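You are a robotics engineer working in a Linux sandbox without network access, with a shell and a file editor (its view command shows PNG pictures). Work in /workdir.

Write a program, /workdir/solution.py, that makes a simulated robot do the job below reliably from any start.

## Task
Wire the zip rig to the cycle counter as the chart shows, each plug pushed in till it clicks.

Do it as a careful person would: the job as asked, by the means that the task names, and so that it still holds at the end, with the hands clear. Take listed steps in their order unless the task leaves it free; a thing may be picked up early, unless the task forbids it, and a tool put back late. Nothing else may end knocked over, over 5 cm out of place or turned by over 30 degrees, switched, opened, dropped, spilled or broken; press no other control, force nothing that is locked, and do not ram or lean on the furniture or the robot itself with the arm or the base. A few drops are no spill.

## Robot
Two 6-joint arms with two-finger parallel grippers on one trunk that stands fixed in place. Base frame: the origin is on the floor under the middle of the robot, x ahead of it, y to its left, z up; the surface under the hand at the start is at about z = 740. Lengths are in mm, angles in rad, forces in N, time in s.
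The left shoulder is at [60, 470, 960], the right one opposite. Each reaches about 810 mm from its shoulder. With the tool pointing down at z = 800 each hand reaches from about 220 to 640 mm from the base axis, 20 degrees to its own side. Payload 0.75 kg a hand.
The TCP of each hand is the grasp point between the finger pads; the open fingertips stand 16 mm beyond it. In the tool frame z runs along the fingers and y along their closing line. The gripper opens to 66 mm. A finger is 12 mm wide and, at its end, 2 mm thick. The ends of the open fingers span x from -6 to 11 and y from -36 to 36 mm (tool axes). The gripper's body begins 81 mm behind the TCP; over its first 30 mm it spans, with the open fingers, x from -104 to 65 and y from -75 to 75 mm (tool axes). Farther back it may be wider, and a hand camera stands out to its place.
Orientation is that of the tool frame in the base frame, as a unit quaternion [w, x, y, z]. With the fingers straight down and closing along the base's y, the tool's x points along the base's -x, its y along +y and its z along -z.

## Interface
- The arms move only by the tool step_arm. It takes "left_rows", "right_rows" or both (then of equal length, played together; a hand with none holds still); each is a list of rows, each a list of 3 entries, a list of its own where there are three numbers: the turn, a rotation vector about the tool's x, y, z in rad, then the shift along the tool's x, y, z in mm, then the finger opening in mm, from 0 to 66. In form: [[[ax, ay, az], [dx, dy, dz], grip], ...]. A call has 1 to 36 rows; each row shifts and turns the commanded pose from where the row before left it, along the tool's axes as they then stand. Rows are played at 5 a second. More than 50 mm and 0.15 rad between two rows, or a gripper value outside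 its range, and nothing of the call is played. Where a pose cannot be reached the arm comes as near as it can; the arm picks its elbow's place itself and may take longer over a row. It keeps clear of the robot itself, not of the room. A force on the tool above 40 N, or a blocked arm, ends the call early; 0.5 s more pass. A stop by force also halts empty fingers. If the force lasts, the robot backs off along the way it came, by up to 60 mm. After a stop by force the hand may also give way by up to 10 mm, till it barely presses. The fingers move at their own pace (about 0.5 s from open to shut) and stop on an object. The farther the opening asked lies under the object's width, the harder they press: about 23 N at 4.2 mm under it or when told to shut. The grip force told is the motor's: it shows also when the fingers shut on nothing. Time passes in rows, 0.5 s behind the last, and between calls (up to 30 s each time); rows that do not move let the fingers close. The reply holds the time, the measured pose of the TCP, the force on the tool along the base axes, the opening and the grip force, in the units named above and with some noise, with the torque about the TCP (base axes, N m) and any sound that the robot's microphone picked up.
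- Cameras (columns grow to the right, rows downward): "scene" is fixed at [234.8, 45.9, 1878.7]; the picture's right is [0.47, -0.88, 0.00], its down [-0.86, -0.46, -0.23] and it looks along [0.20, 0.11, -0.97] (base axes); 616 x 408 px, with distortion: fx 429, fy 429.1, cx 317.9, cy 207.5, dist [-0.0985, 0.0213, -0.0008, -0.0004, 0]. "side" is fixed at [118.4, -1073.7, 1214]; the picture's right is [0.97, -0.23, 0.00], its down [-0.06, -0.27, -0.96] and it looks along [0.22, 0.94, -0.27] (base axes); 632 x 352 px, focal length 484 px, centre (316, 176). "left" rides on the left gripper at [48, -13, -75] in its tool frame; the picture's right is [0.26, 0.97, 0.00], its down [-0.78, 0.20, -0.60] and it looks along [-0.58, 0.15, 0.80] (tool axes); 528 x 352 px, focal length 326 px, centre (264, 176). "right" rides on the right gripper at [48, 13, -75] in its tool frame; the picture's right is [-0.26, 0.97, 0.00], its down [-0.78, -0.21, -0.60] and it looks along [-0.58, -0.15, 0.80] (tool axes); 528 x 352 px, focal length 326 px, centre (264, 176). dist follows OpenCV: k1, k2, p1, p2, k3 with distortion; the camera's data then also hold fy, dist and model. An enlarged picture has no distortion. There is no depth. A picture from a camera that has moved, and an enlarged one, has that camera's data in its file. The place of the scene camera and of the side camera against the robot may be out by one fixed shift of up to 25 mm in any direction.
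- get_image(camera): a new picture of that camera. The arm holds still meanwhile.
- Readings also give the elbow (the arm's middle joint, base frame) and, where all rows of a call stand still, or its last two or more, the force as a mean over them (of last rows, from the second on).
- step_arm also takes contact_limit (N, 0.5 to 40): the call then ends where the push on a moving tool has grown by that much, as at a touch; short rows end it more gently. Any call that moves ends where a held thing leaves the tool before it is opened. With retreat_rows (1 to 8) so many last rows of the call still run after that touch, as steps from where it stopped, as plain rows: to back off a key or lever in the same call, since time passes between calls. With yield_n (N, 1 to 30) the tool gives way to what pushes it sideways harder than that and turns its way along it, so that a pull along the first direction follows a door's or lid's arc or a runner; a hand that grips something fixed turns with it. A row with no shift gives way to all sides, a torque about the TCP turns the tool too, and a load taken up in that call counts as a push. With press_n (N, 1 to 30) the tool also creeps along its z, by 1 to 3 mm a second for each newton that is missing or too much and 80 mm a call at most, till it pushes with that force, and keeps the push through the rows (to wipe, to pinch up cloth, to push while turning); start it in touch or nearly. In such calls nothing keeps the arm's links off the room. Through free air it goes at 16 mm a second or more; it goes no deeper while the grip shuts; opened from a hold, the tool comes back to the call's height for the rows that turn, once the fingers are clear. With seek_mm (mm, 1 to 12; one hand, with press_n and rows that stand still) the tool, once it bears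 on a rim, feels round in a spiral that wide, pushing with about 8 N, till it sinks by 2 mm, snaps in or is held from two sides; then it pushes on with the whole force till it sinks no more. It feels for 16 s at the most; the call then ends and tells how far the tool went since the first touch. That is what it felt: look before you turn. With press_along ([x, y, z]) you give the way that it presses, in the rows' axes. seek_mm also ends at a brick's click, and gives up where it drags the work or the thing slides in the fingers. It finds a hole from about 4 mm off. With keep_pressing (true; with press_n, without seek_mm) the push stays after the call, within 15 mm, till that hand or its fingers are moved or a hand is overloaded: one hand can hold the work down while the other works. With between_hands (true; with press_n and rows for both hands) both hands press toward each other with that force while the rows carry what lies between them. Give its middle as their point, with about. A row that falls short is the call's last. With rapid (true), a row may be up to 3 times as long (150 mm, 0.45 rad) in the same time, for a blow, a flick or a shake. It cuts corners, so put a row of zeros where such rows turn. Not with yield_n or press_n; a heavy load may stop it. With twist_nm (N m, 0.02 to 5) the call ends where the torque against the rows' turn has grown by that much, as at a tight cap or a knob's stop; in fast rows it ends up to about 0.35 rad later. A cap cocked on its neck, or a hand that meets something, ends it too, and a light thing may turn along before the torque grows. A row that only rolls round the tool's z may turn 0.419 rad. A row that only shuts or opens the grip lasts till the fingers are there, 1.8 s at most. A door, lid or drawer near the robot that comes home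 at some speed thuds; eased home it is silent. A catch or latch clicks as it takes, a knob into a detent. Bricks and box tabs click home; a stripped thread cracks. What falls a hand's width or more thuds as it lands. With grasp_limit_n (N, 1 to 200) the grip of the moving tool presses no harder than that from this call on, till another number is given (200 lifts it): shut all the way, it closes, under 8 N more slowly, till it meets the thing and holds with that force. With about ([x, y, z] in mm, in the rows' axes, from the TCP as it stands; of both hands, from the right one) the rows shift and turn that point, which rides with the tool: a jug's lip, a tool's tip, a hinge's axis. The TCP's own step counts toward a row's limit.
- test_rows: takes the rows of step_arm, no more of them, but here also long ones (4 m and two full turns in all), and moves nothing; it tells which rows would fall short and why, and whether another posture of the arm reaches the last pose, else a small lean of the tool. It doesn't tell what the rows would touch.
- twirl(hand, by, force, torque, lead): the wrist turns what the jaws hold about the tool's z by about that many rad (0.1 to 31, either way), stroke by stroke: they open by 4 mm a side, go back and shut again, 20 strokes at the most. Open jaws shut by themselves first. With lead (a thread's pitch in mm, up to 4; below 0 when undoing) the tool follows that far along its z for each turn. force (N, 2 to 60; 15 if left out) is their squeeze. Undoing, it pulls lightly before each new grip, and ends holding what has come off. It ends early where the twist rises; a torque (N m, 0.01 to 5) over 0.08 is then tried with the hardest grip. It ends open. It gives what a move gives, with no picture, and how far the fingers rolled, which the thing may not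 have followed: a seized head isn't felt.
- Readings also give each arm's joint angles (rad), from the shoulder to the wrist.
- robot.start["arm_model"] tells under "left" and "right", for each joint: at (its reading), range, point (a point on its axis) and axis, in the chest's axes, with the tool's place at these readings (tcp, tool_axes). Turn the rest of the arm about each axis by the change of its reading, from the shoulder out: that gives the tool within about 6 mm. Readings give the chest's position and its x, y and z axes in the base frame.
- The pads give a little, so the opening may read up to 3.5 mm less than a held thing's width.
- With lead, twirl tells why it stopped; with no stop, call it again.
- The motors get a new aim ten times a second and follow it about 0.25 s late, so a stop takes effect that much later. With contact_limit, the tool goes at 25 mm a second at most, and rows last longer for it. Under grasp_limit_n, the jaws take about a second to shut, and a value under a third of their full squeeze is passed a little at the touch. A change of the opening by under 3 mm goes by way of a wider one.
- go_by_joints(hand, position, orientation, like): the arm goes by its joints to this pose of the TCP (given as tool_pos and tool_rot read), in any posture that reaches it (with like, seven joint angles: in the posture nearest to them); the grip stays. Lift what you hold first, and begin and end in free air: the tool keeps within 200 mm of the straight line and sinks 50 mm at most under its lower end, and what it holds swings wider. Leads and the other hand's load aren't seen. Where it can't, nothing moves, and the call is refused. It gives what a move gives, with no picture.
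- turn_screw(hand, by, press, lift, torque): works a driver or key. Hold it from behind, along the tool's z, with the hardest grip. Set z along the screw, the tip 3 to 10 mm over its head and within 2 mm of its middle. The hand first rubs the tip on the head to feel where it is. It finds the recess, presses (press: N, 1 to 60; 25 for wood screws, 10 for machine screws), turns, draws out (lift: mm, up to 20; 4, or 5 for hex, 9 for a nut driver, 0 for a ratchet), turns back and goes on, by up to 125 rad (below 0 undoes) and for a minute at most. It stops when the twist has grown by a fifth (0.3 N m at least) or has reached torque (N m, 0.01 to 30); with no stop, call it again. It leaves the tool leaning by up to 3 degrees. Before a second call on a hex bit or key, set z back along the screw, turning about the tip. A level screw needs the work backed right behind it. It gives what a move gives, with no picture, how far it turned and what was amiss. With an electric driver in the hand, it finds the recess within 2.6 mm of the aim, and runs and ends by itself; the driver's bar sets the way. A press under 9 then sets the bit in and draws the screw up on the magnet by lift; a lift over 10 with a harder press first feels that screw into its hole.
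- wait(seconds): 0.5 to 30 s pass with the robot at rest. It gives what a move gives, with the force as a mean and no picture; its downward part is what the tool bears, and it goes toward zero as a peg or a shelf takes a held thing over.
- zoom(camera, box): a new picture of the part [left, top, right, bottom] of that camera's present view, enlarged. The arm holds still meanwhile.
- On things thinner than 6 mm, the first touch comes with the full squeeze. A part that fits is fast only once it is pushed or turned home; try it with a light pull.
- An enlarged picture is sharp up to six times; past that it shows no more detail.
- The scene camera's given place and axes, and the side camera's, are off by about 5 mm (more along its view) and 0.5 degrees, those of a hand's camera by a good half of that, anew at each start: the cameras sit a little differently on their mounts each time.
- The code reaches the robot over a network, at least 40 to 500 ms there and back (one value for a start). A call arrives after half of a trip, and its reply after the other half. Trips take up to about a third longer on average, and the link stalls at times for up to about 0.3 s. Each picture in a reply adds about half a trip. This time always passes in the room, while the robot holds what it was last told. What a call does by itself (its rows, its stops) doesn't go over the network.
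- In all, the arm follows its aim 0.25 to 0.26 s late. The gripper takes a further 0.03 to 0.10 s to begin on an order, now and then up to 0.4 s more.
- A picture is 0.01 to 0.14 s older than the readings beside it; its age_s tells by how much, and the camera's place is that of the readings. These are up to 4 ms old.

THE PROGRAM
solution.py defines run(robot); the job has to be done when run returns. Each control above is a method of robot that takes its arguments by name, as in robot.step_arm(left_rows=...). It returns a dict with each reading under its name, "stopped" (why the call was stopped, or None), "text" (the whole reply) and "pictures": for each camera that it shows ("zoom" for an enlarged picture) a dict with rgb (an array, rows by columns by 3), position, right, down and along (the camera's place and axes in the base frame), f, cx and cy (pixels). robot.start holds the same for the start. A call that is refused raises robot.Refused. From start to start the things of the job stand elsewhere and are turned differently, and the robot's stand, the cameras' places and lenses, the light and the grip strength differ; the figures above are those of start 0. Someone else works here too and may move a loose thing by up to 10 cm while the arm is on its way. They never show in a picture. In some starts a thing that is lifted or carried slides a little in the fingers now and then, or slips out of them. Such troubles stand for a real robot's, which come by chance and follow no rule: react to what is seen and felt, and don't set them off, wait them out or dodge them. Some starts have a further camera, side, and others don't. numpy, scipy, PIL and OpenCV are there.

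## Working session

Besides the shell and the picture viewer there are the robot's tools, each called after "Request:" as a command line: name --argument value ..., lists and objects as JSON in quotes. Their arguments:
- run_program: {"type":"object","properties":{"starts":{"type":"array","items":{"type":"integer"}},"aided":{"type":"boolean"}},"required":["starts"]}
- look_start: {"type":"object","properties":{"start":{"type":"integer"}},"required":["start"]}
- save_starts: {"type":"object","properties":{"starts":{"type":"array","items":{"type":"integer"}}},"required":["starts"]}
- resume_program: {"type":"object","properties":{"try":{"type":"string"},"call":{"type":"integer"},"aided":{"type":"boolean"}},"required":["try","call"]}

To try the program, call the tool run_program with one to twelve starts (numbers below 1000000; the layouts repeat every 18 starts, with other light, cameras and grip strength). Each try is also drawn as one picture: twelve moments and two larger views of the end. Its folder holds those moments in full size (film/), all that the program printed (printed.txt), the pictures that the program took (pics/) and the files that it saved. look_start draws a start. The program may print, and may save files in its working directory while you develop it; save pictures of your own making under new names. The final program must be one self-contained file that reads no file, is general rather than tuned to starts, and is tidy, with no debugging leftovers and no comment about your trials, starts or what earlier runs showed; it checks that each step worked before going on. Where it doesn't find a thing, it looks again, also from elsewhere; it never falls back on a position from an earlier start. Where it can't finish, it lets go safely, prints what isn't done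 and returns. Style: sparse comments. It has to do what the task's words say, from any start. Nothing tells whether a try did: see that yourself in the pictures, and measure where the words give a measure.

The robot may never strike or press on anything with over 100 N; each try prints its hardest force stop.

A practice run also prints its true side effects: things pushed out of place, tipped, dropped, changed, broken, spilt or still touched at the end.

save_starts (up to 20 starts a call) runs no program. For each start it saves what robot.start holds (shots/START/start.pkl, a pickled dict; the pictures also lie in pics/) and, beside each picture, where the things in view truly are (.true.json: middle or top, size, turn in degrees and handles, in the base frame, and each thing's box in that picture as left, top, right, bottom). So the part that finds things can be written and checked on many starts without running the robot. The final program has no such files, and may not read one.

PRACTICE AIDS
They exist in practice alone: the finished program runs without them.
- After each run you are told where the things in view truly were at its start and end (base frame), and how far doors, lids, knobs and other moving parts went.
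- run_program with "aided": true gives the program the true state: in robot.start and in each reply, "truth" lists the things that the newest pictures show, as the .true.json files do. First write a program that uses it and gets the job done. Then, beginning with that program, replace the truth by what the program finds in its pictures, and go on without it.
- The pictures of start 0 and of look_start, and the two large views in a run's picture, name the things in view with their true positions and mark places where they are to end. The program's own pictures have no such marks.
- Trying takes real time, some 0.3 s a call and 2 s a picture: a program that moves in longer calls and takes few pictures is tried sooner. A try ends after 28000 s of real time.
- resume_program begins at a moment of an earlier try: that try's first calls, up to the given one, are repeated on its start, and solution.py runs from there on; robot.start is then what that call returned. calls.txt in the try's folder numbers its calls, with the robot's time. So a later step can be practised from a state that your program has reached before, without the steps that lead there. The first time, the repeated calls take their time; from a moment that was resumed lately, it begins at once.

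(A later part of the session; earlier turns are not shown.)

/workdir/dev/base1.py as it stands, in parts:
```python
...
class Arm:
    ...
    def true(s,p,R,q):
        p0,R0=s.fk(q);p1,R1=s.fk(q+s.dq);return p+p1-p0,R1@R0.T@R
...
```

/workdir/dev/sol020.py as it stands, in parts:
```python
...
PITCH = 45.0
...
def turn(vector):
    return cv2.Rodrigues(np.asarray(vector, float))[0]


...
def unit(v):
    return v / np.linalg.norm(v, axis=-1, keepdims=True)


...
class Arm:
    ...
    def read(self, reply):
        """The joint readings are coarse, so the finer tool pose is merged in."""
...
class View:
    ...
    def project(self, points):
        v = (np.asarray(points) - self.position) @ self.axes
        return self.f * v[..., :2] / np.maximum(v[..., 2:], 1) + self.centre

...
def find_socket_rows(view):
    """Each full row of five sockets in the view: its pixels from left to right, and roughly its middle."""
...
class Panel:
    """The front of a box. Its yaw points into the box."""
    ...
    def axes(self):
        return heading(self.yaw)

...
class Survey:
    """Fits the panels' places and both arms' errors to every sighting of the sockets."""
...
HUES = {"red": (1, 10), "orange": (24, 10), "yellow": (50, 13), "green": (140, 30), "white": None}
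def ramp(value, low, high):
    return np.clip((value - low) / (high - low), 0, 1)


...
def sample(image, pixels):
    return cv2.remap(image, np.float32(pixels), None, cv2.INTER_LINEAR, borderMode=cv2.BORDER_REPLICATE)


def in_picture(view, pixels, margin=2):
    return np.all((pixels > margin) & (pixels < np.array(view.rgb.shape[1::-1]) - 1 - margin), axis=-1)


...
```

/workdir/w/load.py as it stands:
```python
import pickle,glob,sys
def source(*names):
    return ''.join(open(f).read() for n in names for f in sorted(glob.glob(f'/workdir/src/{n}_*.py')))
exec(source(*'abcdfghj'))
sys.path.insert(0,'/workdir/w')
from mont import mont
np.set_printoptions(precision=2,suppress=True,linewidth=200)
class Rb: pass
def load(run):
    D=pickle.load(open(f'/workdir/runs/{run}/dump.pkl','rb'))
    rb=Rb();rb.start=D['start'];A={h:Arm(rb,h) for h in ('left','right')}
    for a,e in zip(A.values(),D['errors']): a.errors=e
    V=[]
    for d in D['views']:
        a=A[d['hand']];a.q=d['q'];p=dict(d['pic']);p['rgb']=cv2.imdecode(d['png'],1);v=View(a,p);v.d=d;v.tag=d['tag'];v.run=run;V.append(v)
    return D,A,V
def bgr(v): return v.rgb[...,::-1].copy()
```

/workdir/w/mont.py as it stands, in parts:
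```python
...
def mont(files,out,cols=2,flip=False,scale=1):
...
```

```bash
cd /workdir && cat src/j_job.py
```

```text
class Job:
    BACK_OFF = 36.0
    STAND_OFF = -24.0
    HELD = np.array([5, 1, 5, 0.03, 0.2, 0.03])

    def __init__(self, robot):
        self.arms = self.left, self.right = Arm(robot, "left"), Arm(robot, "right")
        self.survey = Survey(self.arms)
        self.room = Room(self.survey.panels)
        self.out = None

    # Moving about

    def park(self, arm):
        arm.opening = 66.0
        p, R = np.array([280.0, 420 * arm.side, 1010]), attitude(0)
        if arm.pose()[0][2] < 900:
            self.travel(arm, p, R)
        else:
            arm.move(p, R, step=45)
        arm.synchronise()

    def use(self, arm):
        """Only one arm is over the table at a time."""
        if self.out not in (None, arm):
            self.park(self.out)
        if not arm.in_step:
            self.park(arm)
        self.out = arm

    def route(self, arm, p, R, hold=None, then=()):
        """A way to this pose over whatever stands on the table, or None."""
        a, Ra = arm.pose()
        least = min(4, self.room.clearance(a, Ra, arm.opening, hold) - 1)
        drawn_in = min([panel.x for panel in self.room.panels], default=500) - 120
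        for height, far in itertools.product((815, 860, 930), (1000, drawn_in)):
            up, over = (np.maximum(v, [-1000, -1000, height]) for v in (a, p))
            leave, arrive = (np.r_[np.clip(v[0], 280, far) if v[2] < 900 else v[0], v[1:]] for v in (up, over))
            path = [arm.q]
            for via in ((up, Ra), (leave, Ra), (arrive, R), (over, R), (p, R)):
                goal = arm.ik(*via)
                if abs(goal - path[-1]).max() > 2e-3:
                    path += arm.line(path[-1], goal, 25 if hold else 40)
            if (all(arm.at_ease(q, 0.4) and self.room.clearance(*arm.pose(q), arm.opening, hold) > least for q in path[1:])
                    and arm.allows(path + [arm.ik(*pose) for pose in then])):
                return path[1:] or path
        return None

    def travel(self, arm, p, R, hold=None):
        path = self.route(arm, p, R, hold)
        if path is None:
            raise Trouble(f"the {arm.name} hand has no clear way")
        arm.follow(path)

    def visit(self, arm, poses):
        """A picture from the first of these poses that the arm gets to, or None."""
        self.use(arm)
        arm.opening = 66.0
        for p, R in poses:
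            if arm.reaches(p, R) and p[2] > 810 and (path := self.route(arm, p, R)):
                arm.follow(path)
                return arm.view()
        return None

    # Looking

    def sight_sockets(self, arm, target, distance, inward, pitch, roll):
        view = self.visit(arm, [arm.viewpoint(np.array(target), distance, -inward * arm.side, pitch, roll * arm.side)])
        return view is not None and self.survey.add(view)

    def find_panels(self):
        panels = self.survey.panels
        for pitch, y in itertools.product((27, 40), (335, 25, 260, 100, 410, -50, 180, -130)):
            if len(panels) < 2 and not any(abs(panel.y - y) < 130 for panel in panels):
                self.sight_sockets(self.left, (570, y, SOCKET_Z), 350, 0, pitch, 0)
        if len(panels) != 2:
            raise Trouble("the two rows of sockets weren't found")
        panels.sort(key=lambda panel: -panel.y)

    def calibrate(self, arm):
        counter, rig = self.survey.panels
        if arm is self.left:
            for angles in ((-25, 35, 0), (15, 25, 12)):
                self.sight_sockets(arm, counter.middle, 250, *angles)
        for way in ((340, 0, 25, 0), (340, 15, 40, 12), (340, 30, 45, 0), (340, 30, 17, -12), (250, 45, 17, 0),
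                    (250, 45, 40, -12), (250, 15, 25, -12), (250, 0, 17, 12), (300, -25, 35, 0)):
            self.sight_sockets(arm, rig.middle, *way)

    def overlook(self, arm, x, y, twist=0):
        """Notes what lies round this place on the table."""
        sight = unit(np.array([0, 0, 16]) - arm.eye)
        target = np.array([max(x, 285), y, TABLE])
        turns = [attitude(twist - yaw * arm.side, tilt) for yaw in (15, 45) for tilt in (-22, -8, 8)]
        view = self.visit(arm, [(target - R @ (arm.eye + distance * sight), R) for R in turns for distance in (350, 290)])
        if view:
            self.room.note(view)

    def sweep(self, arm, x, twist=0):
        for y in range(140, 620, 110) if arm is self.left else range(-30, -500, -110):
            self.overlook(arm, x, y, twist)

    # Planning

    def roll_for(self, arm, hold, socket):
        """The roll about the pin with which this hand best pushes the plug home, and a cost; or None."""
        options = []
        for roll in -arm.side * np.array([-10, 0, 10, 18, 25, 30, 35]):
            poses = [tool_pose(socket.plug_at(depth, roll), hold) for depth in (self.STAND_OFF, PIN_LENGTH + 2)]
            joints = [arm.ik(*pose) for pose in poses]
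            if all(arm.at_ease(q) and abs(q[3]) < 1.3 and self.room.clearance(*pose, 20) > 1
                   for q, pose in zip(joints, poses)):
                bend = arm.give(joints[1], socket.mouth, socket.axis)
                options.append((abs(roll) / 25 + 150 * np.linalg.norm(bend) + max(0, 1 - joints[1][2]), roll))
        return min(options, default=None)

    def grips(self, plug, socket):
        """The ways to take this plug, best first: whether it must be laid down again, a cost, the arm, the hold."""
        ways = []
        for arm, tilt, lean in itertools.product(self.arms, (30, 22, 38, 10, 0), (0, 8, -8, 15, -15, 21, -21, 27, -27)):
            hold = hold_for(plug.colour, tilt, lean)
            p, R = tool_pose(levelled(plug), hold)
            if (arm.reaches(p, R) and arm.reaches(p - self.BACK_OFF * R[:, 2], R) and (p + HAND @ R.T)[:, 0].min() > 135
                    and self.room.clearance(p, R, OPENING) > 4):
                direct = tilt > 20 and abs(lean) < 16 and self.roll_for(arm, hold_for(plug.colour, tilt, 0), socket)
                ways.append((not direct, abs(tilt - 30) / 30 + abs(lean) / 5 + (direct[0] if direct else 0), arm, hold))
        return sorted(ways, key=lambda way: way[:2])

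    def free_spot(self, arm, plug, hold, socket):
        """A bare place where this hand can lay the plug, and from which it can be plugged in."""
        spots = [Plug(plug.colour, np.array([x, y, REST_Z]), heading(plug.yaw))
                 for x in np.arange(285, socket.panel.x - 95, 6) for y in plug.centre[1] + np.arange(-420, 421, 30)]
        under = patch(range(-40, 51, 5), range(-21, 22, 3)).reshape(-1, 3)
        spots.sort(key=lambda spot: 3000 * self.room.cluttered(spot, under) + np.linalg.norm(spot.centre - plug.centre))
        for spot in spots:
            p, R = tool_pose(spot, hold)
            usual = hold_for(plug.colour, 30, 0)
            if arm.reaches(p, R) and arm.reaches(p + 70 * Z, R) and any(
                    all(other.reaches(*tool_pose(Plug(plug.colour, spot.centre - other.side * slack * Y, spot.axes), usual))
                        for slack in (0, 25)) for other in self.arms if self.can_plug(other, socket)):
                return spot
        raise Trouble("there is no place to lay the plug")

    def can_plug(self, arm, socket):
        return self.roll_for(arm, hold_for(socket.colour, 30, 0), socket) is not None

    # Handling

    def approach(self, plug, socket):
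        """Brings a hand over the plug. Returns the arm, the hold and whether the plug must be laid down again."""
        for indirect, _, arm, hold in self.grips(plug, socket):
            self.use(arm)
            if arm.opening != OPENING:
                arm.grip(OPENING)
            p, R = tool_pose(levelled(plug), hold)
            path = self.route(arm, p - self.BACK_OFF * R[:, 2], R, then=[(p - 3 * X, R)])
            if path:
                arm.follow(path)
                return arm, hold, indirect
        raise Trouble("no hand gets to the plug")

    def grasp(self, arm, plug, hold):
        view = arm.view()
        seen = fit_plug(view, likeness(view, plug.colour), plug, LYING * [1, 1, 2, 2, 2, 1], (8, 6, 4, 2, 1, 0.6))
        self.room.forget(plug)
        note("pre", seen.score, seen.centre, seen.centre - plug.centre, seen.yaw - plug.yaw)  # DBG
        if seen.score < 0.55:
            raise Trouble("the plug isn't where it was seen")
        p, R = tool_pose(levelled(seen), hold)
        arm.move(p - 20 * R[:, 2], R, step=10, within=1.5, tries=3)
        arm.follow(arm.line(arm.q, arm.ik(p, R), 6), learn=False)
        note("down", R.T @ (arm.pose()[0] - p), arm.force)  # DBG
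        if np.linalg.norm(arm.pose()[0] - p) > 6:
            raise Trouble("the fingers didn't get down beside the plug")
        arm.grip(0, 3)
        note("width", arm.width, R.T @ (arm.pose()[0] - p))  # DBG
        if not 11 < arm.width < 15.5:
            raise Trouble("the fingers didn't close on the plug alone")
        arm.move(p + 35 * Z, R, step=12)

    def lay_down(self, arm, hold, spot):
        p, R = tool_pose(spot, hold)
        self.travel(arm, p + 25 * Z, R, hold)
        arm.follow(arm.line(arm.q, arm.ik(p + 1.5 * Z, R), 6), learn=False)
        arm.grip(OPENING, 3)
        arm.move(p + 50 * Z, R, step=15)
        spot.score = 0.0
        self.room.loose.append(spot)

    def see_hold(self, arm, hold, socket):
        """How the plug really sits in the fingers, and how far the socket lies from where it was taken to be."""
        guess = in_room(hold, *arm.pose())
        view = arm.close_view(np.r_[guess.centre + BOOT @ guess.axes.T, socket.mouth + RING @ socket.panel.axes.T])
        mask, fits = likeness(view, hold.colour), []
        for shift, pitch in itertools.product(((0, 0, 0), (7, 0, 0), (-7, 0, 0), (0, 0, -6)), (0, 0.3, -0.3)):
            start = Plug(hold.colour, guess.centre + guess.axes @ shift, guess.axes @ turn(Y * pitch))
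            fits.append(fit_plug(view, mask, start, self.HELD, (5, 3, 2, 1, 0.6, 0.6)))
            if fits[-1].score > 0.8:
                break
        plug = max(fits, key=lambda fit: fit.score)
        if plug.score < 0.5:
            raise Trouble("the plug isn't seen in the fingers")
        offset = ring_offset(view, socket.mouth, socket.panel.axes, plug)
        note("hold", plug.score, guess.axes.T @ (plug.centre - guess.centre), np.degrees(turn_vector(guess.axes.T @ plug.axes)), "ring", offset)  # DBG
        return in_tool(plug, view.tcp, view.tool), offset

    def plug_in(self, arm, hold, socket):
        hold = squared(hold)
        roll = self.roll_for(arm, hold, socket)[1]
        note("roll", roll)  # DBG
        self.travel(arm, *tool_pose(socket.plug_at(self.STAND_OFF, roll), hold), hold)
        hold, offset = self.see_hold(arm, hold, socket)
        push = Push(arm, hold, socket, roll, offset)
        snapped = push.run()
        arm.grip(20, 3)
        p, R = arm.pose()
        arm.move(p - self.BACK_OFF * R[:, 2], R, step=10)
        home = socket.plug_at(push.depth(p, R), roll)
        view = arm.view()
        seen = fit_plug(view, likeness(view, socket.colour), home, np.array([6, 1, 1, 0.2, 0.05, 0.05]), (6, 4, 2, 1, 0.6))
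        note("after", snapped, seen.score, seen.centre - socket.plug_at(30).centre)  # DBG
        socket.seated = True
        arm.move(p - self.BACK_OFF * R[:, 2] + 20 * Z, R)

    def recover(self, arm):
        p, R = arm.pose()
        arm.grip(OPENING, 3)
        arm.move(p + 50 * Z, R, step=15)

    def choose(self):
        """The next plug and its socket: those near the boxes first, so that no lead is drawn over a loose plug."""
        pairs = []
        for socket in self.room.open_sockets():
            plugs = sorted(self.room.plugs(socket.colour), key=lambda plug: -plug.score)
            ends = self.room.open_sockets(socket.colour)
            plugs = sorted(plugs[:len(ends)], key=lambda plug: -plug.centre[1])
            if len(plugs) == len(ends):
                pairs.append((plugs[ends.index(socket)], socket))
            elif plugs and (plugs[0].centre[1] > 100) == (socket is ends[0]):
                pairs.append((plugs[0], socket))
        return min(pairs, default=(None, None), key=lambda pair: 60 * pair[1].tries - pair[0].centre[0]
                   + 150 * (pair[1].panel.y > 150) * (self.out is self.right) + 150 * (pair[1].panel.y < 150) * (self.out is self.left))

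    def serve(self, plug, socket):
        arm = self.left if plug.centre[1] > 60 else self.right
        self.overlook(arm, plug.centre[0] - 30, plug.centre[1])
        near = [p for p in self.room.plugs(plug.colour) if np.linalg.norm(p.centre - plug.centre) < 150]
        if not near:
            raise Trouble("the plug has gone from its place")
        plug = max(near, key=lambda p: p.score)
        arm, hold, indirect = self.approach(plug, socket)
        note("grip", arm.name, np.degrees([np.arctan2(hold.axes[2, 0], -hold.axes[0, 0]), np.arcsin(hold.axes[1, 2])]), indirect)  # DBG
        spot = indirect and self.free_spot(arm, plug, hold, socket)
        self.grasp(arm, plug, hold)
        if indirect:
            note("spot", spot.centre)  # DBG
            self.lay_down(arm, hold, spot)
            socket.tries -= 1
        else:
            self.plug_in(arm, hold, socket)

    def run(self):
        for arm in reversed(self.arms):
            self.park(arm)
        self.find_panels()
        counter, rig = self.survey.panels
        colours = ["red", "yellow", "green", "white", "orange"]
        self.room.sockets = [Socket(counter, i, str(i + 1), c) for i, c in enumerate(colours)]
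        self.room.sockets += [Socket(rig, i, "rig", c) for i, c in enumerate(["yellow", "white", "red", "orange", "green"])]
        for arm in self.arms:
            self.calibrate(arm)
            self.sweep(arm, 285)
        note([(p.colour, p.centre, round(p.yaw), round(p.score, 2)) for p in self.room.loose], self.survey.panels)  # DBG
        for _ in range(20):
            if not self.room.open_sockets():
                break
            plug, socket = self.choose()
            if plug is None:
                for arm in self.arms:
                    self.sweep(arm, 350)
                continue
            socket.tries += 1
            note("==", socket.name, socket.colour, plug.centre, socket.mouth)  # DBG
            try:
                self.serve(plug, socket)
            except Trouble as trouble:
                print(f"{socket.colour} lead, socket {socket.name}: {trouble}")
                self.recover(self.out)
        self.park(self.out)
```

View /workdir/runs/020_start1/film.png

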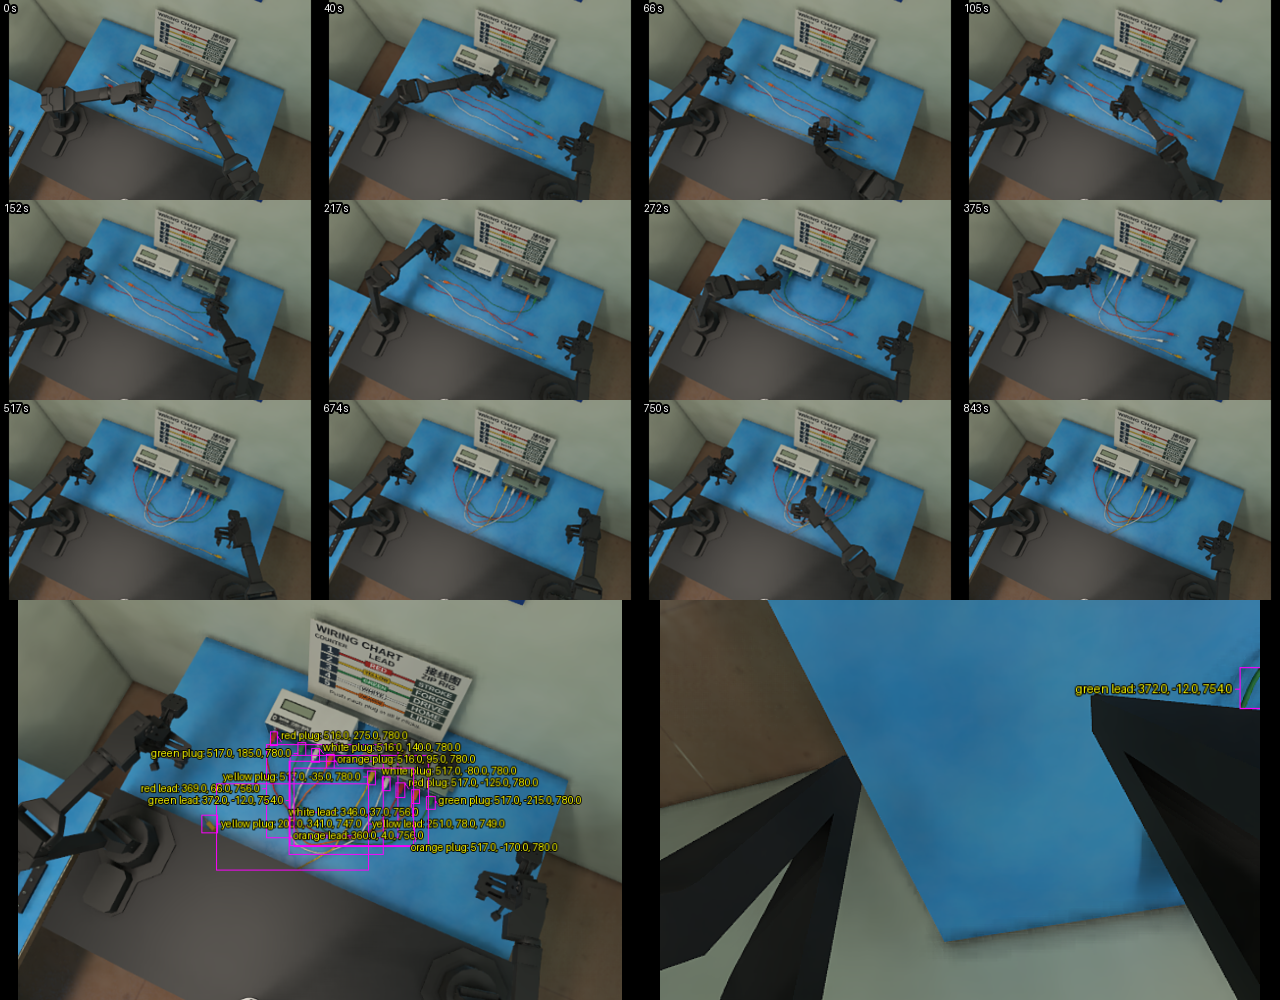

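```bash
cd /workdir && ls; ls runs; ls w; ls shots | head -50; cat runs/020_start1/printed.txt | cut -c1-220 | grep -v "  aim" | head -150
```

```text
__pycache__
dev
mk.sh
pics
runs
shots
solution.py
src
start0
w
002_start0
003_start0
004_start0
005_start0
006_start0
007_start0
007_start1
007_start2
008_start0
009_start0
010_start0
011_start0
012_start0
013_start0
013_start1
014_start0
014_start10
015_start0
016_start1
016_start13
017_start1
018_start1
018_start12
018_start6
019_start0
020_start0
020_start1
020_start6
c1.py
cal1.py
cal2.py
col.py
design.py
fr.py
fr0.pkl
fr1.pkl
fr2.py
g1.py
left.png
load.py
m.png
m2.png
mont.py
p1.py
p2.py
p3.py
p4.py
p5.py
r1.py
right.png
sc0.png
sc1.png
sc2.png
side.png
t1.py
t2.py
t3.py
tri.py
v1.py
v2.py
v3.py
0
1
10
11
12
13
14
15
16
17
2
3
4
5
6
7
8
9
[88] [('orange', array([400.9, 274.8, 746.7]), 84, np.float64(0.99)), ('yellow', array([191.4, 295.2, 746.5]), 93, np.float64(0.99)), ('green', array([482.4, 364. , 746.6]), 83, np.float64(0.98)), ('red', array([346.5, 3
[88] == rig green [ 398.5 -275.4  746.8] [ 520.1 -211.5  780. ]
[94] grip right [30.  0.] False
[95] pre 0.89 [ 398.3 -276.6  746.4] [-0.4 -1.6 -0.5] 0.24
[97] down [ 0.6 -0.3 -0.7] [4.6 5.7 5.9]
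[98] width 12.9 [ 0.5 -1.6 -0.8]
[99] roll 0
[102] hold 0.94 [ 0.6 -0.8  0.6] [ 0.8  0.4 -1.5] ring [ 0.  -0.1 -0.5]
[106]   ready [ 0.1 -0.   0.1] [-7.4 -4.8  2.3] [ 0.7  0.5  1.9 -0.9  0.4  1.4]
   [119] >> heard: snap
[124] after True 1.0 [-1.4  0.3  0.8]
[125] == rig orange [ 350.  -368.4  746.8] [ 519.8 -166.5  780. ]
[131] grip right [30.  0.] False
[132] pre 1.0 [ 349.2 -369.7  746.1] [-0.8 -1.6 -0.7] -0.76
[134] down [ 0.2 -0.3 -0.3] [2.8 3.  5.5]
[135] width 13.3 [ 0.  -2.5 -0.1]
[136] roll 0
[139] hold 0.98 [ 0.2 -0.9 -0.5] [ 0.2 -0.2  0.2] ring [ 0.  -0.1 -0.5]
[144]   ready [ 0.   0.9 -0.6] [ 0.7  0.6 -5.9] [ 0.8  0.6  1.8 -0.8  0.5  1.3]
   [158] >> heard: snap
[163] after True 0.9 [-1.4  0.4  1. ]
[164] == 3 green [482.4 364.  746.6] [516.7 188.6 780. ]
[173] grip left [ 30. -15.] False
[174] pre 1.0 [482.6 356.  745.5] [-1.3  0.3 -1.3] -0.04
[177] down [ 0.3  0.5 -0.7] [-7.   4.2  4.9]
[178] width 14.3 [-0.3 -0.7 -0.5]
[179] roll 0
[182] hold 0.8 [ 4.   1.1 -4.7] [ 1.6 -3.   0.9] ring [ 0.  -0.2 -1. ]
[187]   ready [ 1.3 -0.2 -0. ] [ 7.5 -6.4 -3.3] [ 0.7  0.5  1.8 -0.6  0.5  1.3]
   [202] >> heard: snap
[207] after True 0.97 [ 0.1 -0.2 -0.1]
[208] == 5 orange [406.6 309.9 746.6] [517.4  98.6 780. ]
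[214] grip left [30.  0.] False
[215] pre 1.0 [405.1 309.6 746.4] [-1.1  0.2 -0.3] 1.14
[219] down [ 0.3  0.1 -0.9] [ 2.1 -2.4  3.6]
[220] width 13.4 [ 0.2  0.2 -0.3]
[221] roll 0
[224] hold 0.81 [ 3.5  0.8 -3.1] [-0.1 -4.1  0.6] ring [ 0.  -0.1 -0.9]
[228]   ready [-0.2  1.5 -0.9] [ 6.7 -8.5 -5.2] [ 0.9  0.7  1.5 -0.5  0.7  1.3]
   [241] >> heard: snap
[246] after True 1.0 [-1.  -0.1  0.5]
[247] == 4 white [386.6 431.3 747.1] [517.  143.6 780. ]
[253] grip left [30.  0.] False
[254] pre 0.93 [384.4 427.6 746.9] [-1.  -1.2 -0.1] 0.97
[257] down [ 0.6 -1.  -0.8] [ 2.  -1.7  4.1]
[258] width 13.1 [ 0.8 -0.6 -0.4]
[259] roll 0
[262] hold 0.77 [ 3.7  0.6 -1.5] [ 0.  -0.1  1. ] ring [-0.   0.1 -1. ]
[267]   ready [ 0.2 -0.6 -0.1] [ 8.3 -7.8 -5.2] [ 0.8  0.6  1.7 -0.7  0.5  1.4]
   [279] >> heard: snap
[284] after True 0.99 [-1.3 -0.4  0.6]
[285] == 1 red [347.1 382.5 746.7] [515.9 278.6 780. ]
[291] grip left [30.  0.] False
[292] pre 1.0 [345.7 383.1 745. ] [-1.6  0.7 -1.7] 0.98
[294] down [0.2 0.3 0.3] [ 0.6 -2.3  3. ]
[295] width 13.0 [-0.5  0.3  1. ]
[296] roll 0
[299] hold 0.84 [ 0.7  0.6 -1.1] [ 0.1 -0.3  0.9] ring [ 0.   0.1 -0.9]
[302]   ready [ 0.3 -0.  -0.2] [-1.  -0.9  1.1] [ 0.6  0.4  2.1 -1.   0.3  1.5]
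   [317] >> heard: snap
[322] after True 1.0 [-0.6 -0.1  0.2]
[323] == 2 yellow [191.4 295.2 746.5] [516.3 233.6 780. ]
[359] grip left [30. 21.] True
[360] pre 0.73 [191.4 294.1 748. ] [ 0.  -1.1  1.4] 0.39
   [363] >> left hand out of reach, approached as far as the arm can: row 3 (row 3: the arm would meet the robot's body; short by 4.0 mm and 0.0 rad)
yellow lead, socket 2: the left hand fell short of its aim
[365] == rig red [ 323.5 -264.   746.7] [ 519.4 -121.5  780. ]
[374] grip right [30.  0.] False
[375] pre 0.9 [ 323.9 -265.4  746.1] [-0.4 -2.1 -0.6] -0.87
[377] down [ 0.1 -0.7 -0.4] [-0.2  2.3  3.8]
[378] width 12.9 [-0.1 -1.8 -0.1]
[379] roll 0
[382] hold 0.79 [ 1.3 -1.1 -0.9] [-0.  -0.9 -0.9] ring [ 0.  -0.1 -0.1]
[386]   ready [ 0.3 -0.1 -0.1] [-7.4 -7.6  3.1] [ 0.8  0.7  1.6 -0.7  0.6  1.3]
   [398] >> heard: snap
[403] after True 1.0 [-0.5 -0.   0.6]
[404] == rig white [ 265.9 -222.5  747.1] [519.1 -76.5 780. ]
[410] grip right [30.  0.] False
[411] pre 0.81 [ 265.5 -222.8  747.9] [-0.5 -0.2  0.9] 0.23
[413] down [-0.4  0.5  0.5] [0.2 1.7 3.4]
[414] width 13.0 [-0.6  0.8  0.9]
[415] roll 0
[418] hold 0.78 [-0.5 -0.2  0.8] [-0.   0.7 -0.6] ring [-0.   0.2  0.1]
[422]   ready [ 0.3 -0.1 -0.5] [-5.4 -5.3  1.9] [ 0.9  0.8  1.4 -0.7  0.7  1.3]
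   [434] >> heard: snap
[439] after True 0.81 [-0.6  0.3  1.2]
[440] == rig yellow [ 225.5 -350.6  746.8] [518.7 -31.5 780. ]
[482] grip right [ 30. -15.] False
[483] pre 0.67 [ 225.  -351.2  747.1] [-0.3 -0.6  0.3] -0.7
[486] down [ 0.4  1.1 -2. ] [0.3 2.2 3.9]
[487] width 13.1 [-0.   0.8 -1.6]
[488] roll 0
[491] hold 0.95 [ 0.7 -0.4  1. ] [-0.1  1.5 -0.8] ring [-0.   0.4  0.3]
[496]   ready [-0.3  0.4 -1.3] [ 7.4 10.6 -6.9] [ 1.   0.9  1.2 -0.6  0.8  1.3]
   [507] >> heard: snap
[512] after True 1.0 [-0.5  0.4  0.8]
seated [True, False, True, True, True, True, True, True, True, True] cpu 32.640588479
```

```bash
cd /workdir && python3 - <<'E'
import json,glob
for s in range(18):
    T={}
    for f in glob.glob(f'shots/{s}/pics/*.true.json'):
        d=json.load(open(f))
        for t in (d if isinstance(d,list) else d.get('things',d)):
            T[t['name']]=t
    if s==0: print(T.keys()); print([v for k,v in T.items() if 'chart' in k or 'rig' in k or 'counter' in k])
    print(s,[(k,v.get('centre') or v.get('top'),v.get('yaw')) for k,v in T.items() if 'chart' in k or 'rig' in k or 'counter' in k])
E
ls shots/0 shots/0/pics; cat w/mont.py
```

```text
dict_keys(['red lead', 'red plug', 'yellow lead', 'yellow plug', 'green lead', 'green plug', 'white lead', 'white plug', 'orange lead', 'orange plug'])
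[]
0 []
1 []
2 []
3 []
4 []
5 []
6 []
7 []
8 []
9 []
10 []
11 []
12 []
13 []
14 []
15 []
16 []
17 []
shots/0:
pics
start.pkl

shots/0/pics:
000_left.json
000_left.png
000_left.true.json
000_right.json
000_right.png
000_right.true.json
000_scene.json
000_scene.png
000_scene.true.json
000_side.json
000_side.png
000_side.true.json
import sys,cv2,numpy as np
def mont(files,out,cols=2,flip=False,scale=1):
    ims=[]
    for f in files:
        im=cv2.imread(f) if isinstance(f,str) else f
        if flip: im=im[::-1,::-1].copy()
        if scale!=1: im=cv2.resize(im,None,fx=scale,fy=scale,interpolation=cv2.INTER_AREA if scale<1 else cv2.INTER_CUBIC)
        if isinstance(f,str): cv2.putText(im,f.split('/')[-1][:-4],(3,14),0,.5,(0,255,255),1)
        ims.append(im)
    H=max(i.shape[0] for i in ims);W=max(i.shape[1] for i in ims)
    rows=-(-len(ims)//cols)
    M=np.zeros((rows*H,cols*W,3),np.uint8)
    for k,i in enumerate(ims): M[k//cols*H:k//cols*H+i.shape[0],k%cols*W:k%cols*W+i.shape[1]]=i
    cv2.imwrite(out,M)
if __name__=='__main__':
    mont(sys.argv[5:],sys.argv[1],int(sys.argv[2]),bool(int(sys.argv[3])),float(sys.argv[4]))
```

```bash
cd /workdir && cat > w/ch0.py <<'E'
exec(open('/workdir/w/load.py').read())
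D,A,V=load('020_start0')
ims=[]
for v in V[:22]:
    if v.tag=='sight_sockets':
        ims.append(cv2.rotate(bgr(v),cv2.ROTATE_180))
print(len(ims))
rows=[np.hstack(ims[i:i+3]) for i in range(0,12,3)]
cv2.imwrite('w/m.png',np.vstack(rows))
E
python3 w/ch0.py
```

```text
17
```

View /workdir/w/m.png

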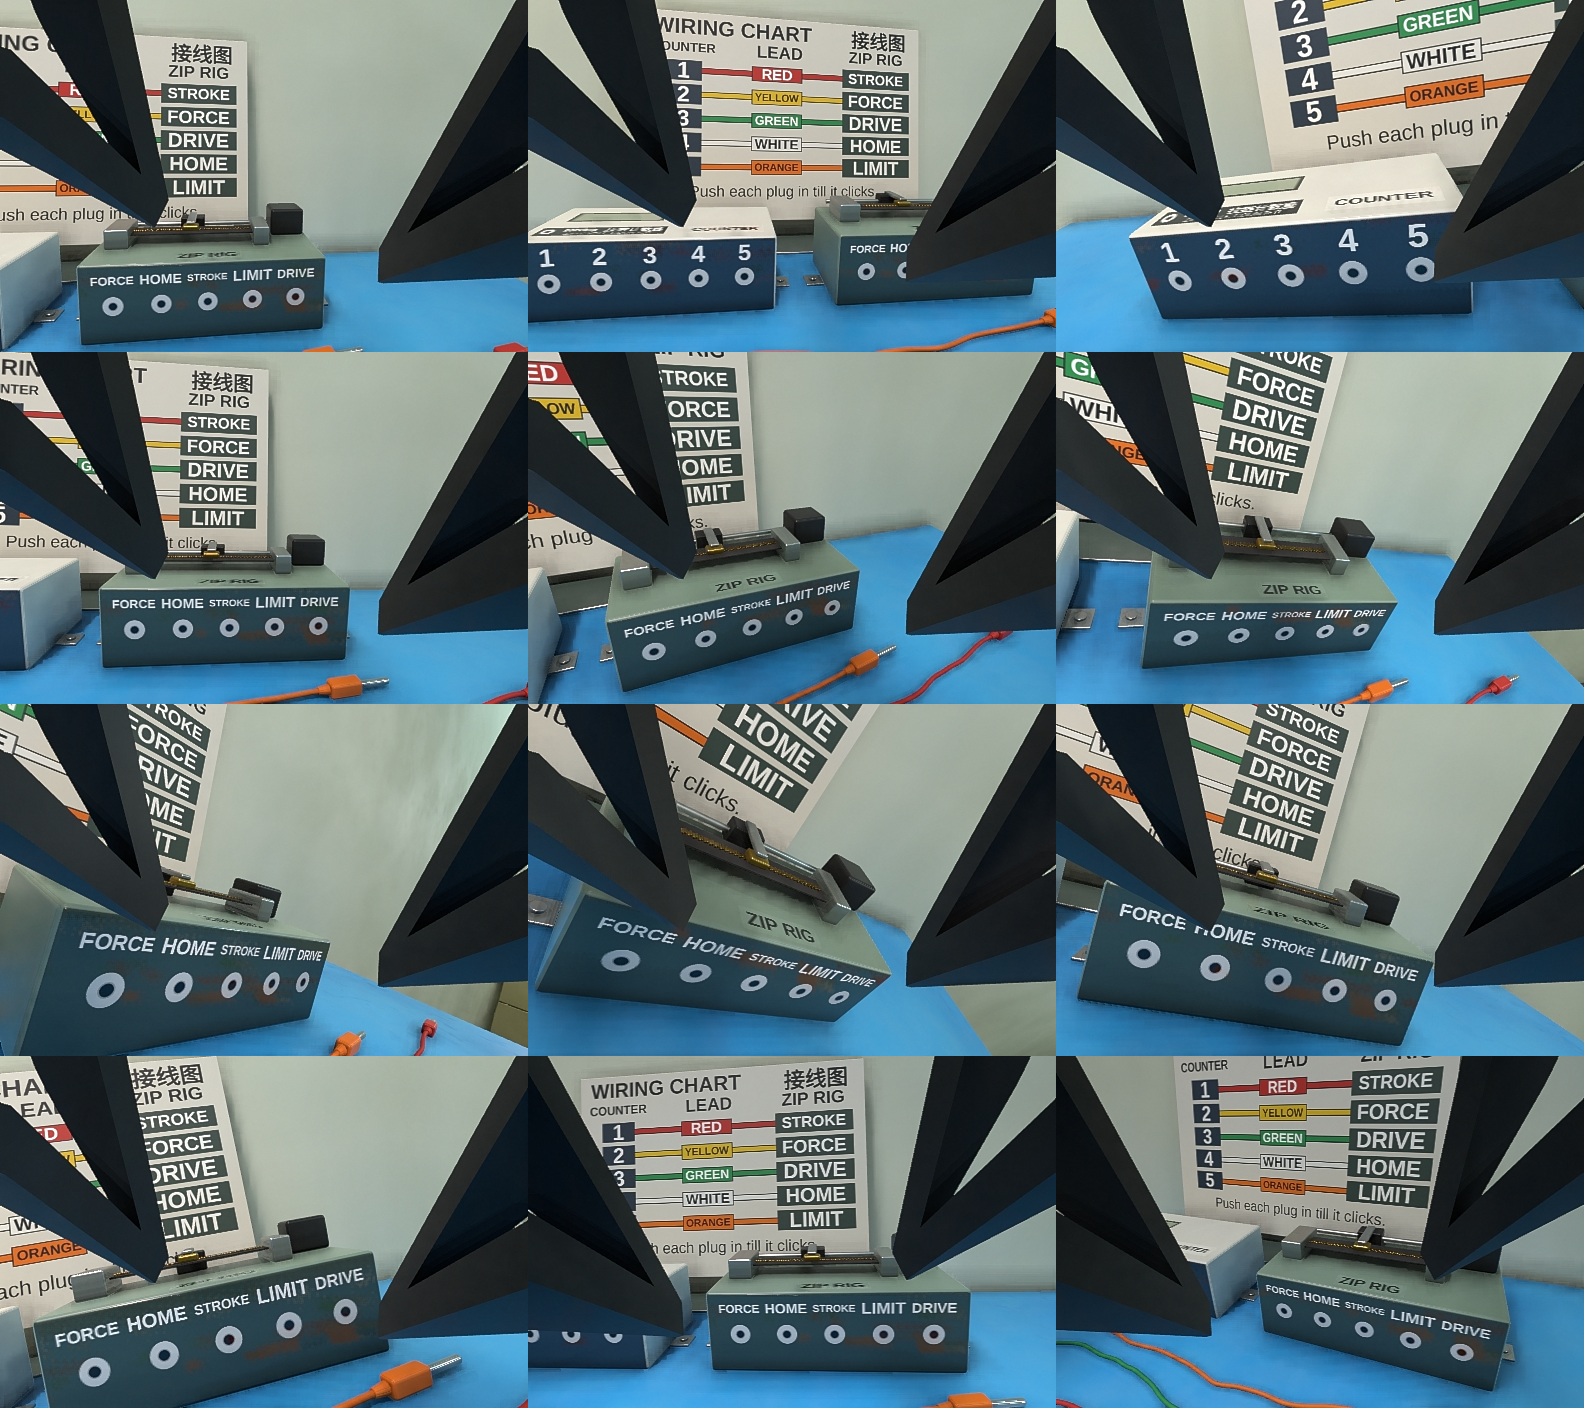

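Request:
save_starts --starts '[19,21,23,25,29,31,33,34,35,37]'

```text
shots/19: start.pkl, pics/000_scene.true.json, pics/000_right.true.json, pics/000_left.true.json, pics/000_side.true.json
shots/21: start.pkl, pics/000_scene.true.json, pics/000_right.true.json, pics/000_left.true.json, pics/000_side.true.json
shots/23: start.pkl, pics/000_scene.true.json, pics/000_right.true.json, pics/000_left.true.json, pics/000_side.true.json
shots/25: start.pkl, pics/000_scene.true.json, pics/000_right.true.json, pics/000_left.true.json, pics/000_side.true.json
shots/29: start.pkl, pics/000_scene.true.json, pics/000_right.true.json, pics/000_left.true.json, pics/000_side.true.json
shots/31: start.pkl, pics/000_scene.true.json, pics/000_right.true.json, pics/000_left.true.json, pics/000_side.true.json
shots/33: start.pkl, pics/000_scene.true.json, pics/000_right.true.json, pics/000_left.true.json, pics/000_side.true.json
shots/34: start.pkl, pics/000_scene.true.json, pics/000_right.true.json, pics/000_left.true.json, pics/000_side.true.json
shots/35: start.pkl, pics/000_scene.true.json, pics/000_right.true.json, pics/000_left.true.json, pics/000_side.true.json
shots/37: start.pkl, pics/000_scene.true.json, pics/000_right.true.json, pics/000_left.true.json, pics/000_side.true.json
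```

```bash
cd /workdir && python3 - <<'E'
import json,glob,numpy as np
for s in list(range(18))+[19,21,23,25,29,31,33,34,35,37]:
    P={}
    for f in sorted(glob.glob(f'shots/{s}/pics/*.true.json')):
        d=json.load(open(f))
        for t in (d if isinstance(d,list) else d.get('things',d)):
            if t['name'].endswith('plug'):
                c=np.array(t['centre']);P[(t['name'],c[1]>100)]=t
    out=[]
    for k,t in P.items():
        c=np.array(t['centre']);yaw=(t['yaw']+270)%360-180
        d=np.array([np.cos(np.radians(yaw)),np.sin(np.radians(yaw))])
        b=c[:2]-10*d
        if b[0]<232: out.append('%s body(%.0f,%.0f) yaw %.0f pinx %.0f'%(k[0][:-5],*b,yaw,(b+31*d)[0]))
    print(s,s%18,len(P),out)
E
```

```text
0 0 10 []
1 1 10 ['yellow body(199,293) yaw 93 pinx 197', 'yellow body(226,-352) yaw -87 pinx 228']
2 2 10 ['yellow body(229,485) yaw 91 pinx 229']
3 3 10 ['yellow body(216,-264) yaw -97 pinx 212', 'white body(212,-133) yaw -94 pinx 210']
4 4 10 ['yellow body(227,227) yaw 96 pinx 224']
5 5 10 ['yellow body(202,-276) yaw -94 pinx 200']
6 6 10 []
7 7 10 ['yellow body(204,409) yaw 94 pinx 202']
8 8 10 ['yellow body(228,304) yaw 97 pinx 224']
9 9 10 []
10 10 10 ['yellow body(221,-103) yaw -93 pinx 219']
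11 11 10 ['yellow body(212,406) yaw 93 pinx 210']
12 12 10 []
13 13 9 ['yellow body(206,224) yaw 92 pinx 205', 'yellow body(213,-422) yaw -90 pinx 213', 'white body(212,319) yaw 100 pinx 206']
14 14 10 []
15 15 10 ['yellow body(214,269) yaw 96 pinx 211', 'white body(209,-260) yaw -98 pinx 205']
16 16 9 ['yellow body(202,-201) yaw -102 pinx 196']
17 17 10 ['yellow body(206,-161) yaw -92 pinx 205']
19 1 10 ['yellow body(199,293) yaw 93 pinx 197', 'yellow body(226,-352) yaw -87 pinx 228']
21 3 10 ['yellow body(216,-264) yaw -97 pinx 212', 'white body(212,-133) yaw -94 pinx 210']
23 5 10 ['yellow body(202,-276) yaw -94 pinx 200']
25 7 10 ['yellow body(204,409) yaw 94 pinx 202']
29 11 10 ['yellow body(212,406) yaw 93 pinx 210']
31 13 9 ['yellow body(206,224) yaw 92 pinx 205', 'yellow body(213,-422) yaw -90 pinx 213', 'white body(212,319) yaw 100 pinx 206']
33 15 10 ['yellow body(214,269) yaw 96 pinx 211', 'white body(209,-260) yaw -98 pinx 205']
34 16 10 ['red body(217,-341) yaw -98 pinx 213', 'yellow body(202,-201) yaw -102 pinx 196']
35 17 10 ['yellow body(206,-161) yaw -92 pinx 205']
37 1 10 ['yellow body(199,293) yaw 93 pinx 197', 'yellow body(226,-352) yaw -87 pinx 228']
```

```bash
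cd /workdir && cat > w/ch1.py <<'E'
exec(open('/workdir/w/load.py').read())
ims=[]
for run,ks in (('020_start0',(1,10,11)),('020_start1',(0,10,11)),('020_start6',(0,10,11))):
    D,A,V=load(run)
    P=[Panel(*p) for p in D['panels']]
    S=[v for v in V if v.tag=='sight_sockets']
    mid=(P[0].middle+P[1].middle)/2
    for k in ks:
        v=S[k]
        ax=P[0].axes@turn(Y*np.radians(12))
        g=np.dstack([np.zeros((340,520)),*np.meshgrid(np.arange(260,-260,-1.),np.arange(340,0,-1.))])
        pts=mid+[130,0,0]+g@ax.T
        px=v.project(pts)
        im=sample(bgr(v),px)*in_picture(v,px)[...,None]
        ims.append(np.uint8(im))
mont(ims,'w/m.png',3)
E
python3 w/ch1.py
```

```text
(no output)
```

View /workdir/w/m.png

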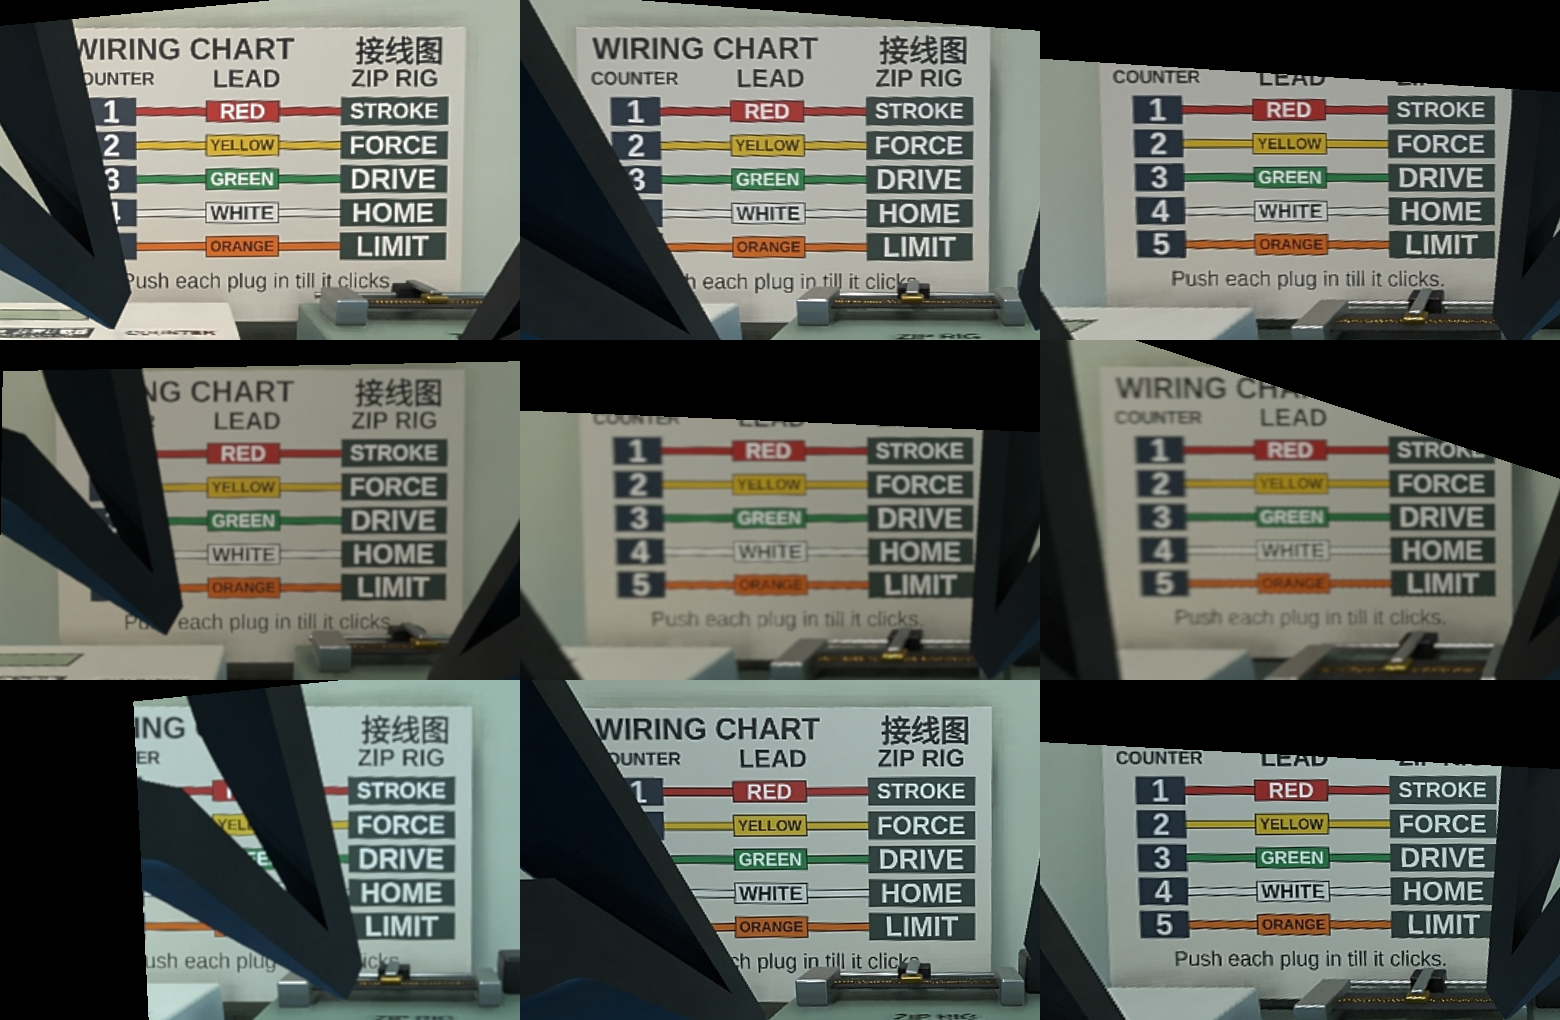

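```bash
cd /workdir && cat > src/e_chart.py <<'E'


def face_on(view, origin, axes, across, low, high):
    """The picture of a plane as if seen squarely and upright, with two pixels to the millimetre."""
    ys, zs = np.meshgrid(np.arange(across, -across, -0.5), np.arange(high, low, -0.5))
    pixels = view.project(origin + np.dstack([0 * ys, ys, zs]) @ axes.T)
    return sample(np.float32(view.rgb), pixels) * in_picture(view, pixels)[..., None]


def lettering(picture):
    """Pale writing on a dark ground, brought to one size, as a vector for comparing."""
    grey = picture.min(axis=2)
    dark, pale = np.percentile(grey, [25, 97])
    ink = np.float32(ramp((grey - dark) / (pale - dark + 1), 0.3, 0.8)) + 1e-6
    m = cv2.moments(ink)
    xs, ys = (m[mean] / m["m00"] + np.sqrt(m[spread] / m["m00"]) * np.linspace(-2, 2, n)
              for mean, spread, n in (("m10", "mu20", 80), ("m01", "mu02", 20)))
    word = cv2.GaussianBlur(sample(ink, np.dstack(np.meshgrid(xs, ys))), (0, 0), 1)
    word -= word.mean(axis=1, keepdims=True)
    return word.ravel() / (np.linalg.norm(word) + 1e-6)


def socket_labels(survey):
    """What is written over each socket, as seen in all its sightings."""
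    return unit(np.array([np.mean([lettering(face_on(view, mouth, panel.axes, PITCH / 2, 12, 36))
                                   for view, seen, _ in survey.sightings if seen is panel], axis=0)
                          for panel in survey.panels for mouth in panel.sockets]))


def tag_columns(sheet):
    """The chart's outer columns of five dark tags, as left, top, width and height; or None."""
    value = cv2.GaussianBlur(sheet.max(axis=2), (0, 0), 1)
    paper = cv2.blur(cv2.dilate(value, np.ones((75, 75))), (75, 75))
    for level in (0.55, 0.62, 0.48, 0.69, 0.41):
        dark = cv2.morphologyEx(np.uint8(value < level * paper), cv2.MORPH_CLOSE, np.ones((1, 31)))
        dark = cv2.morphologyEx(cv2.morphologyEx(dark, cv2.MORPH_CLOSE, np.ones((5, 1))), cv2.MORPH_OPEN, np.ones((25, 1)))
        boxes = np.array([cv2.boundingRect(c) for c in cv2.findContours(dark, cv2.RETR_LIST, cv2.CHAIN_APPROX_SIMPLE)[0]])
        boxes = np.reshape([b for b in boxes if 40 < b[3] < 80 and 60 < b[2] < 280], (-1, 4))
        columns = []
        for top, bottom in itertools.permutations(boxes, 2):
            gaps = abs(np.linspace(top, bottom, 5)[:, None] - boxes).max(axis=2)
            if 4 * top[3] < bottom[1] - top[1] < 7 * top[3] and gaps.min(axis=1).max() < 9:
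                columns.append(boxes[gaps.argmin(axis=1)])
        columns.sort(key=lambda column: column[2, 0])
        if columns and columns[-1][2, 0] - columns[0][2, 0] > 350:
            return columns[0], columns[-1]
    return None


def line_colour(sheet, left, right):
    """The colour of the line that joins two tags, judged against the paper beside it."""
    line = np.linspace(left[:2] + left[2:] * [1, 0.5], right[:2] + right[2:] * [0, 0.5], 200)[None]
    ink, paper = (np.median(sample(sheet, line + [0, drop])[0], axis=0) for drop in (0, 0.6 * left[3]))
    hue, saturation, _ = cv2.cvtColor(np.float32([[ink / (paper + 1)]]), cv2.COLOR_RGB2HSV)[0, 0]
    if saturation < 0.25:
        return "white"
    return min((c for c in HUES if HUES[c]), key=lambda c: abs((hue - HUES[c][0] + 180) % 360 - 180))


def read_chart(view, panels, labels):
    """The colour of the lead for each socket, from matching the chart's tags to the sockets' labels; or None."""
    foot = (panels[0].middle + panels[1].middle) / 2 + 130 * panels[0].axes[:, 0]
    sheet = face_on(view, foot, panels[0].axes @ turn(0.14 * Y), 330, 0, 380)
    columns = tag_columns(sheet)
    if columns is None:
        return None
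    colours = [line_colour(sheet, *row) for row in zip(*columns)]
    tags = [lettering(sheet[y + 5:y + h - 5, x + 7:x + w - 7]) for column in columns for x, y, w, h in column]
    match = labels @ np.transpose(tags)
    best = match.argmax(axis=1)
    second, first = np.sort(match, axis=1)[:, -2:].T
    read_chart.last = sheet, columns, match  # DBG
    if len(set(colours)) < 5 or len(set(best)) < 10 or len(set(best[:5] // 5)) > 1 or (first - second).min() < 0.1:
        return None
    return [colours[tag % 5] for tag in best]
E
sed -i "s/source(\*'abcdfghj')/source(*'abcdefghj')/" w/load.py
cat > w/ch2.py <<'E'
exec(open('/workdir/w/load.py').read())
import time
for run in sys.argv[1:]:
    D,A,V=load(run)
    sv=Survey(list(A.values()));sv.panels=[Panel(*p) for p in D['panels']]
    S=[v for v in V if v.tag=='sight_sockets']
    for v in S:
        for px,mid in find_socket_rows(v):
            sv.sightings.append((v,min(sv.panels,key=lambda p:abs(p.y-mid[1])),px))
    L=socket_labels(sv)
    print(run,[sum(s[1] is p for s in sv.sightings) for p in sv.panels])
    for k,v in enumerate(V[:30]):
        if v.tag=='overlook': continue
        read_chart.last=None;t=time.time()
        r=read_chart(v,sv.panels,L)
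        if read_chart.last:
            m=np.sort(read_chart.last[2],axis=1)
            print(k,v.tag,r,m[:,-1],m[:,-1]-m[:,-2],round(time.time()-t,2))
E
python3 w/ch2.py 020_start0 020_start1 020_start6 018_start1 018_start6 018_start12
```

```text
020_start0 [2, 15]
020_start1 [3, 14]
020_start6 [1, 15]
018_start1 [0, 0]
018_start6 [0, 0]
018_start12 [0, 0]
numpy/_core/fromnumeric.py:3860: RuntimeWarning: Mean of empty slice.
  return _methods._mean(a, axis=axis, dtype=dtype,
numpy/_core/_methods.py:144: RuntimeWarning: invalid value encountered in scalar divide
  ret = ret.dtype.type(ret / rcount)
```

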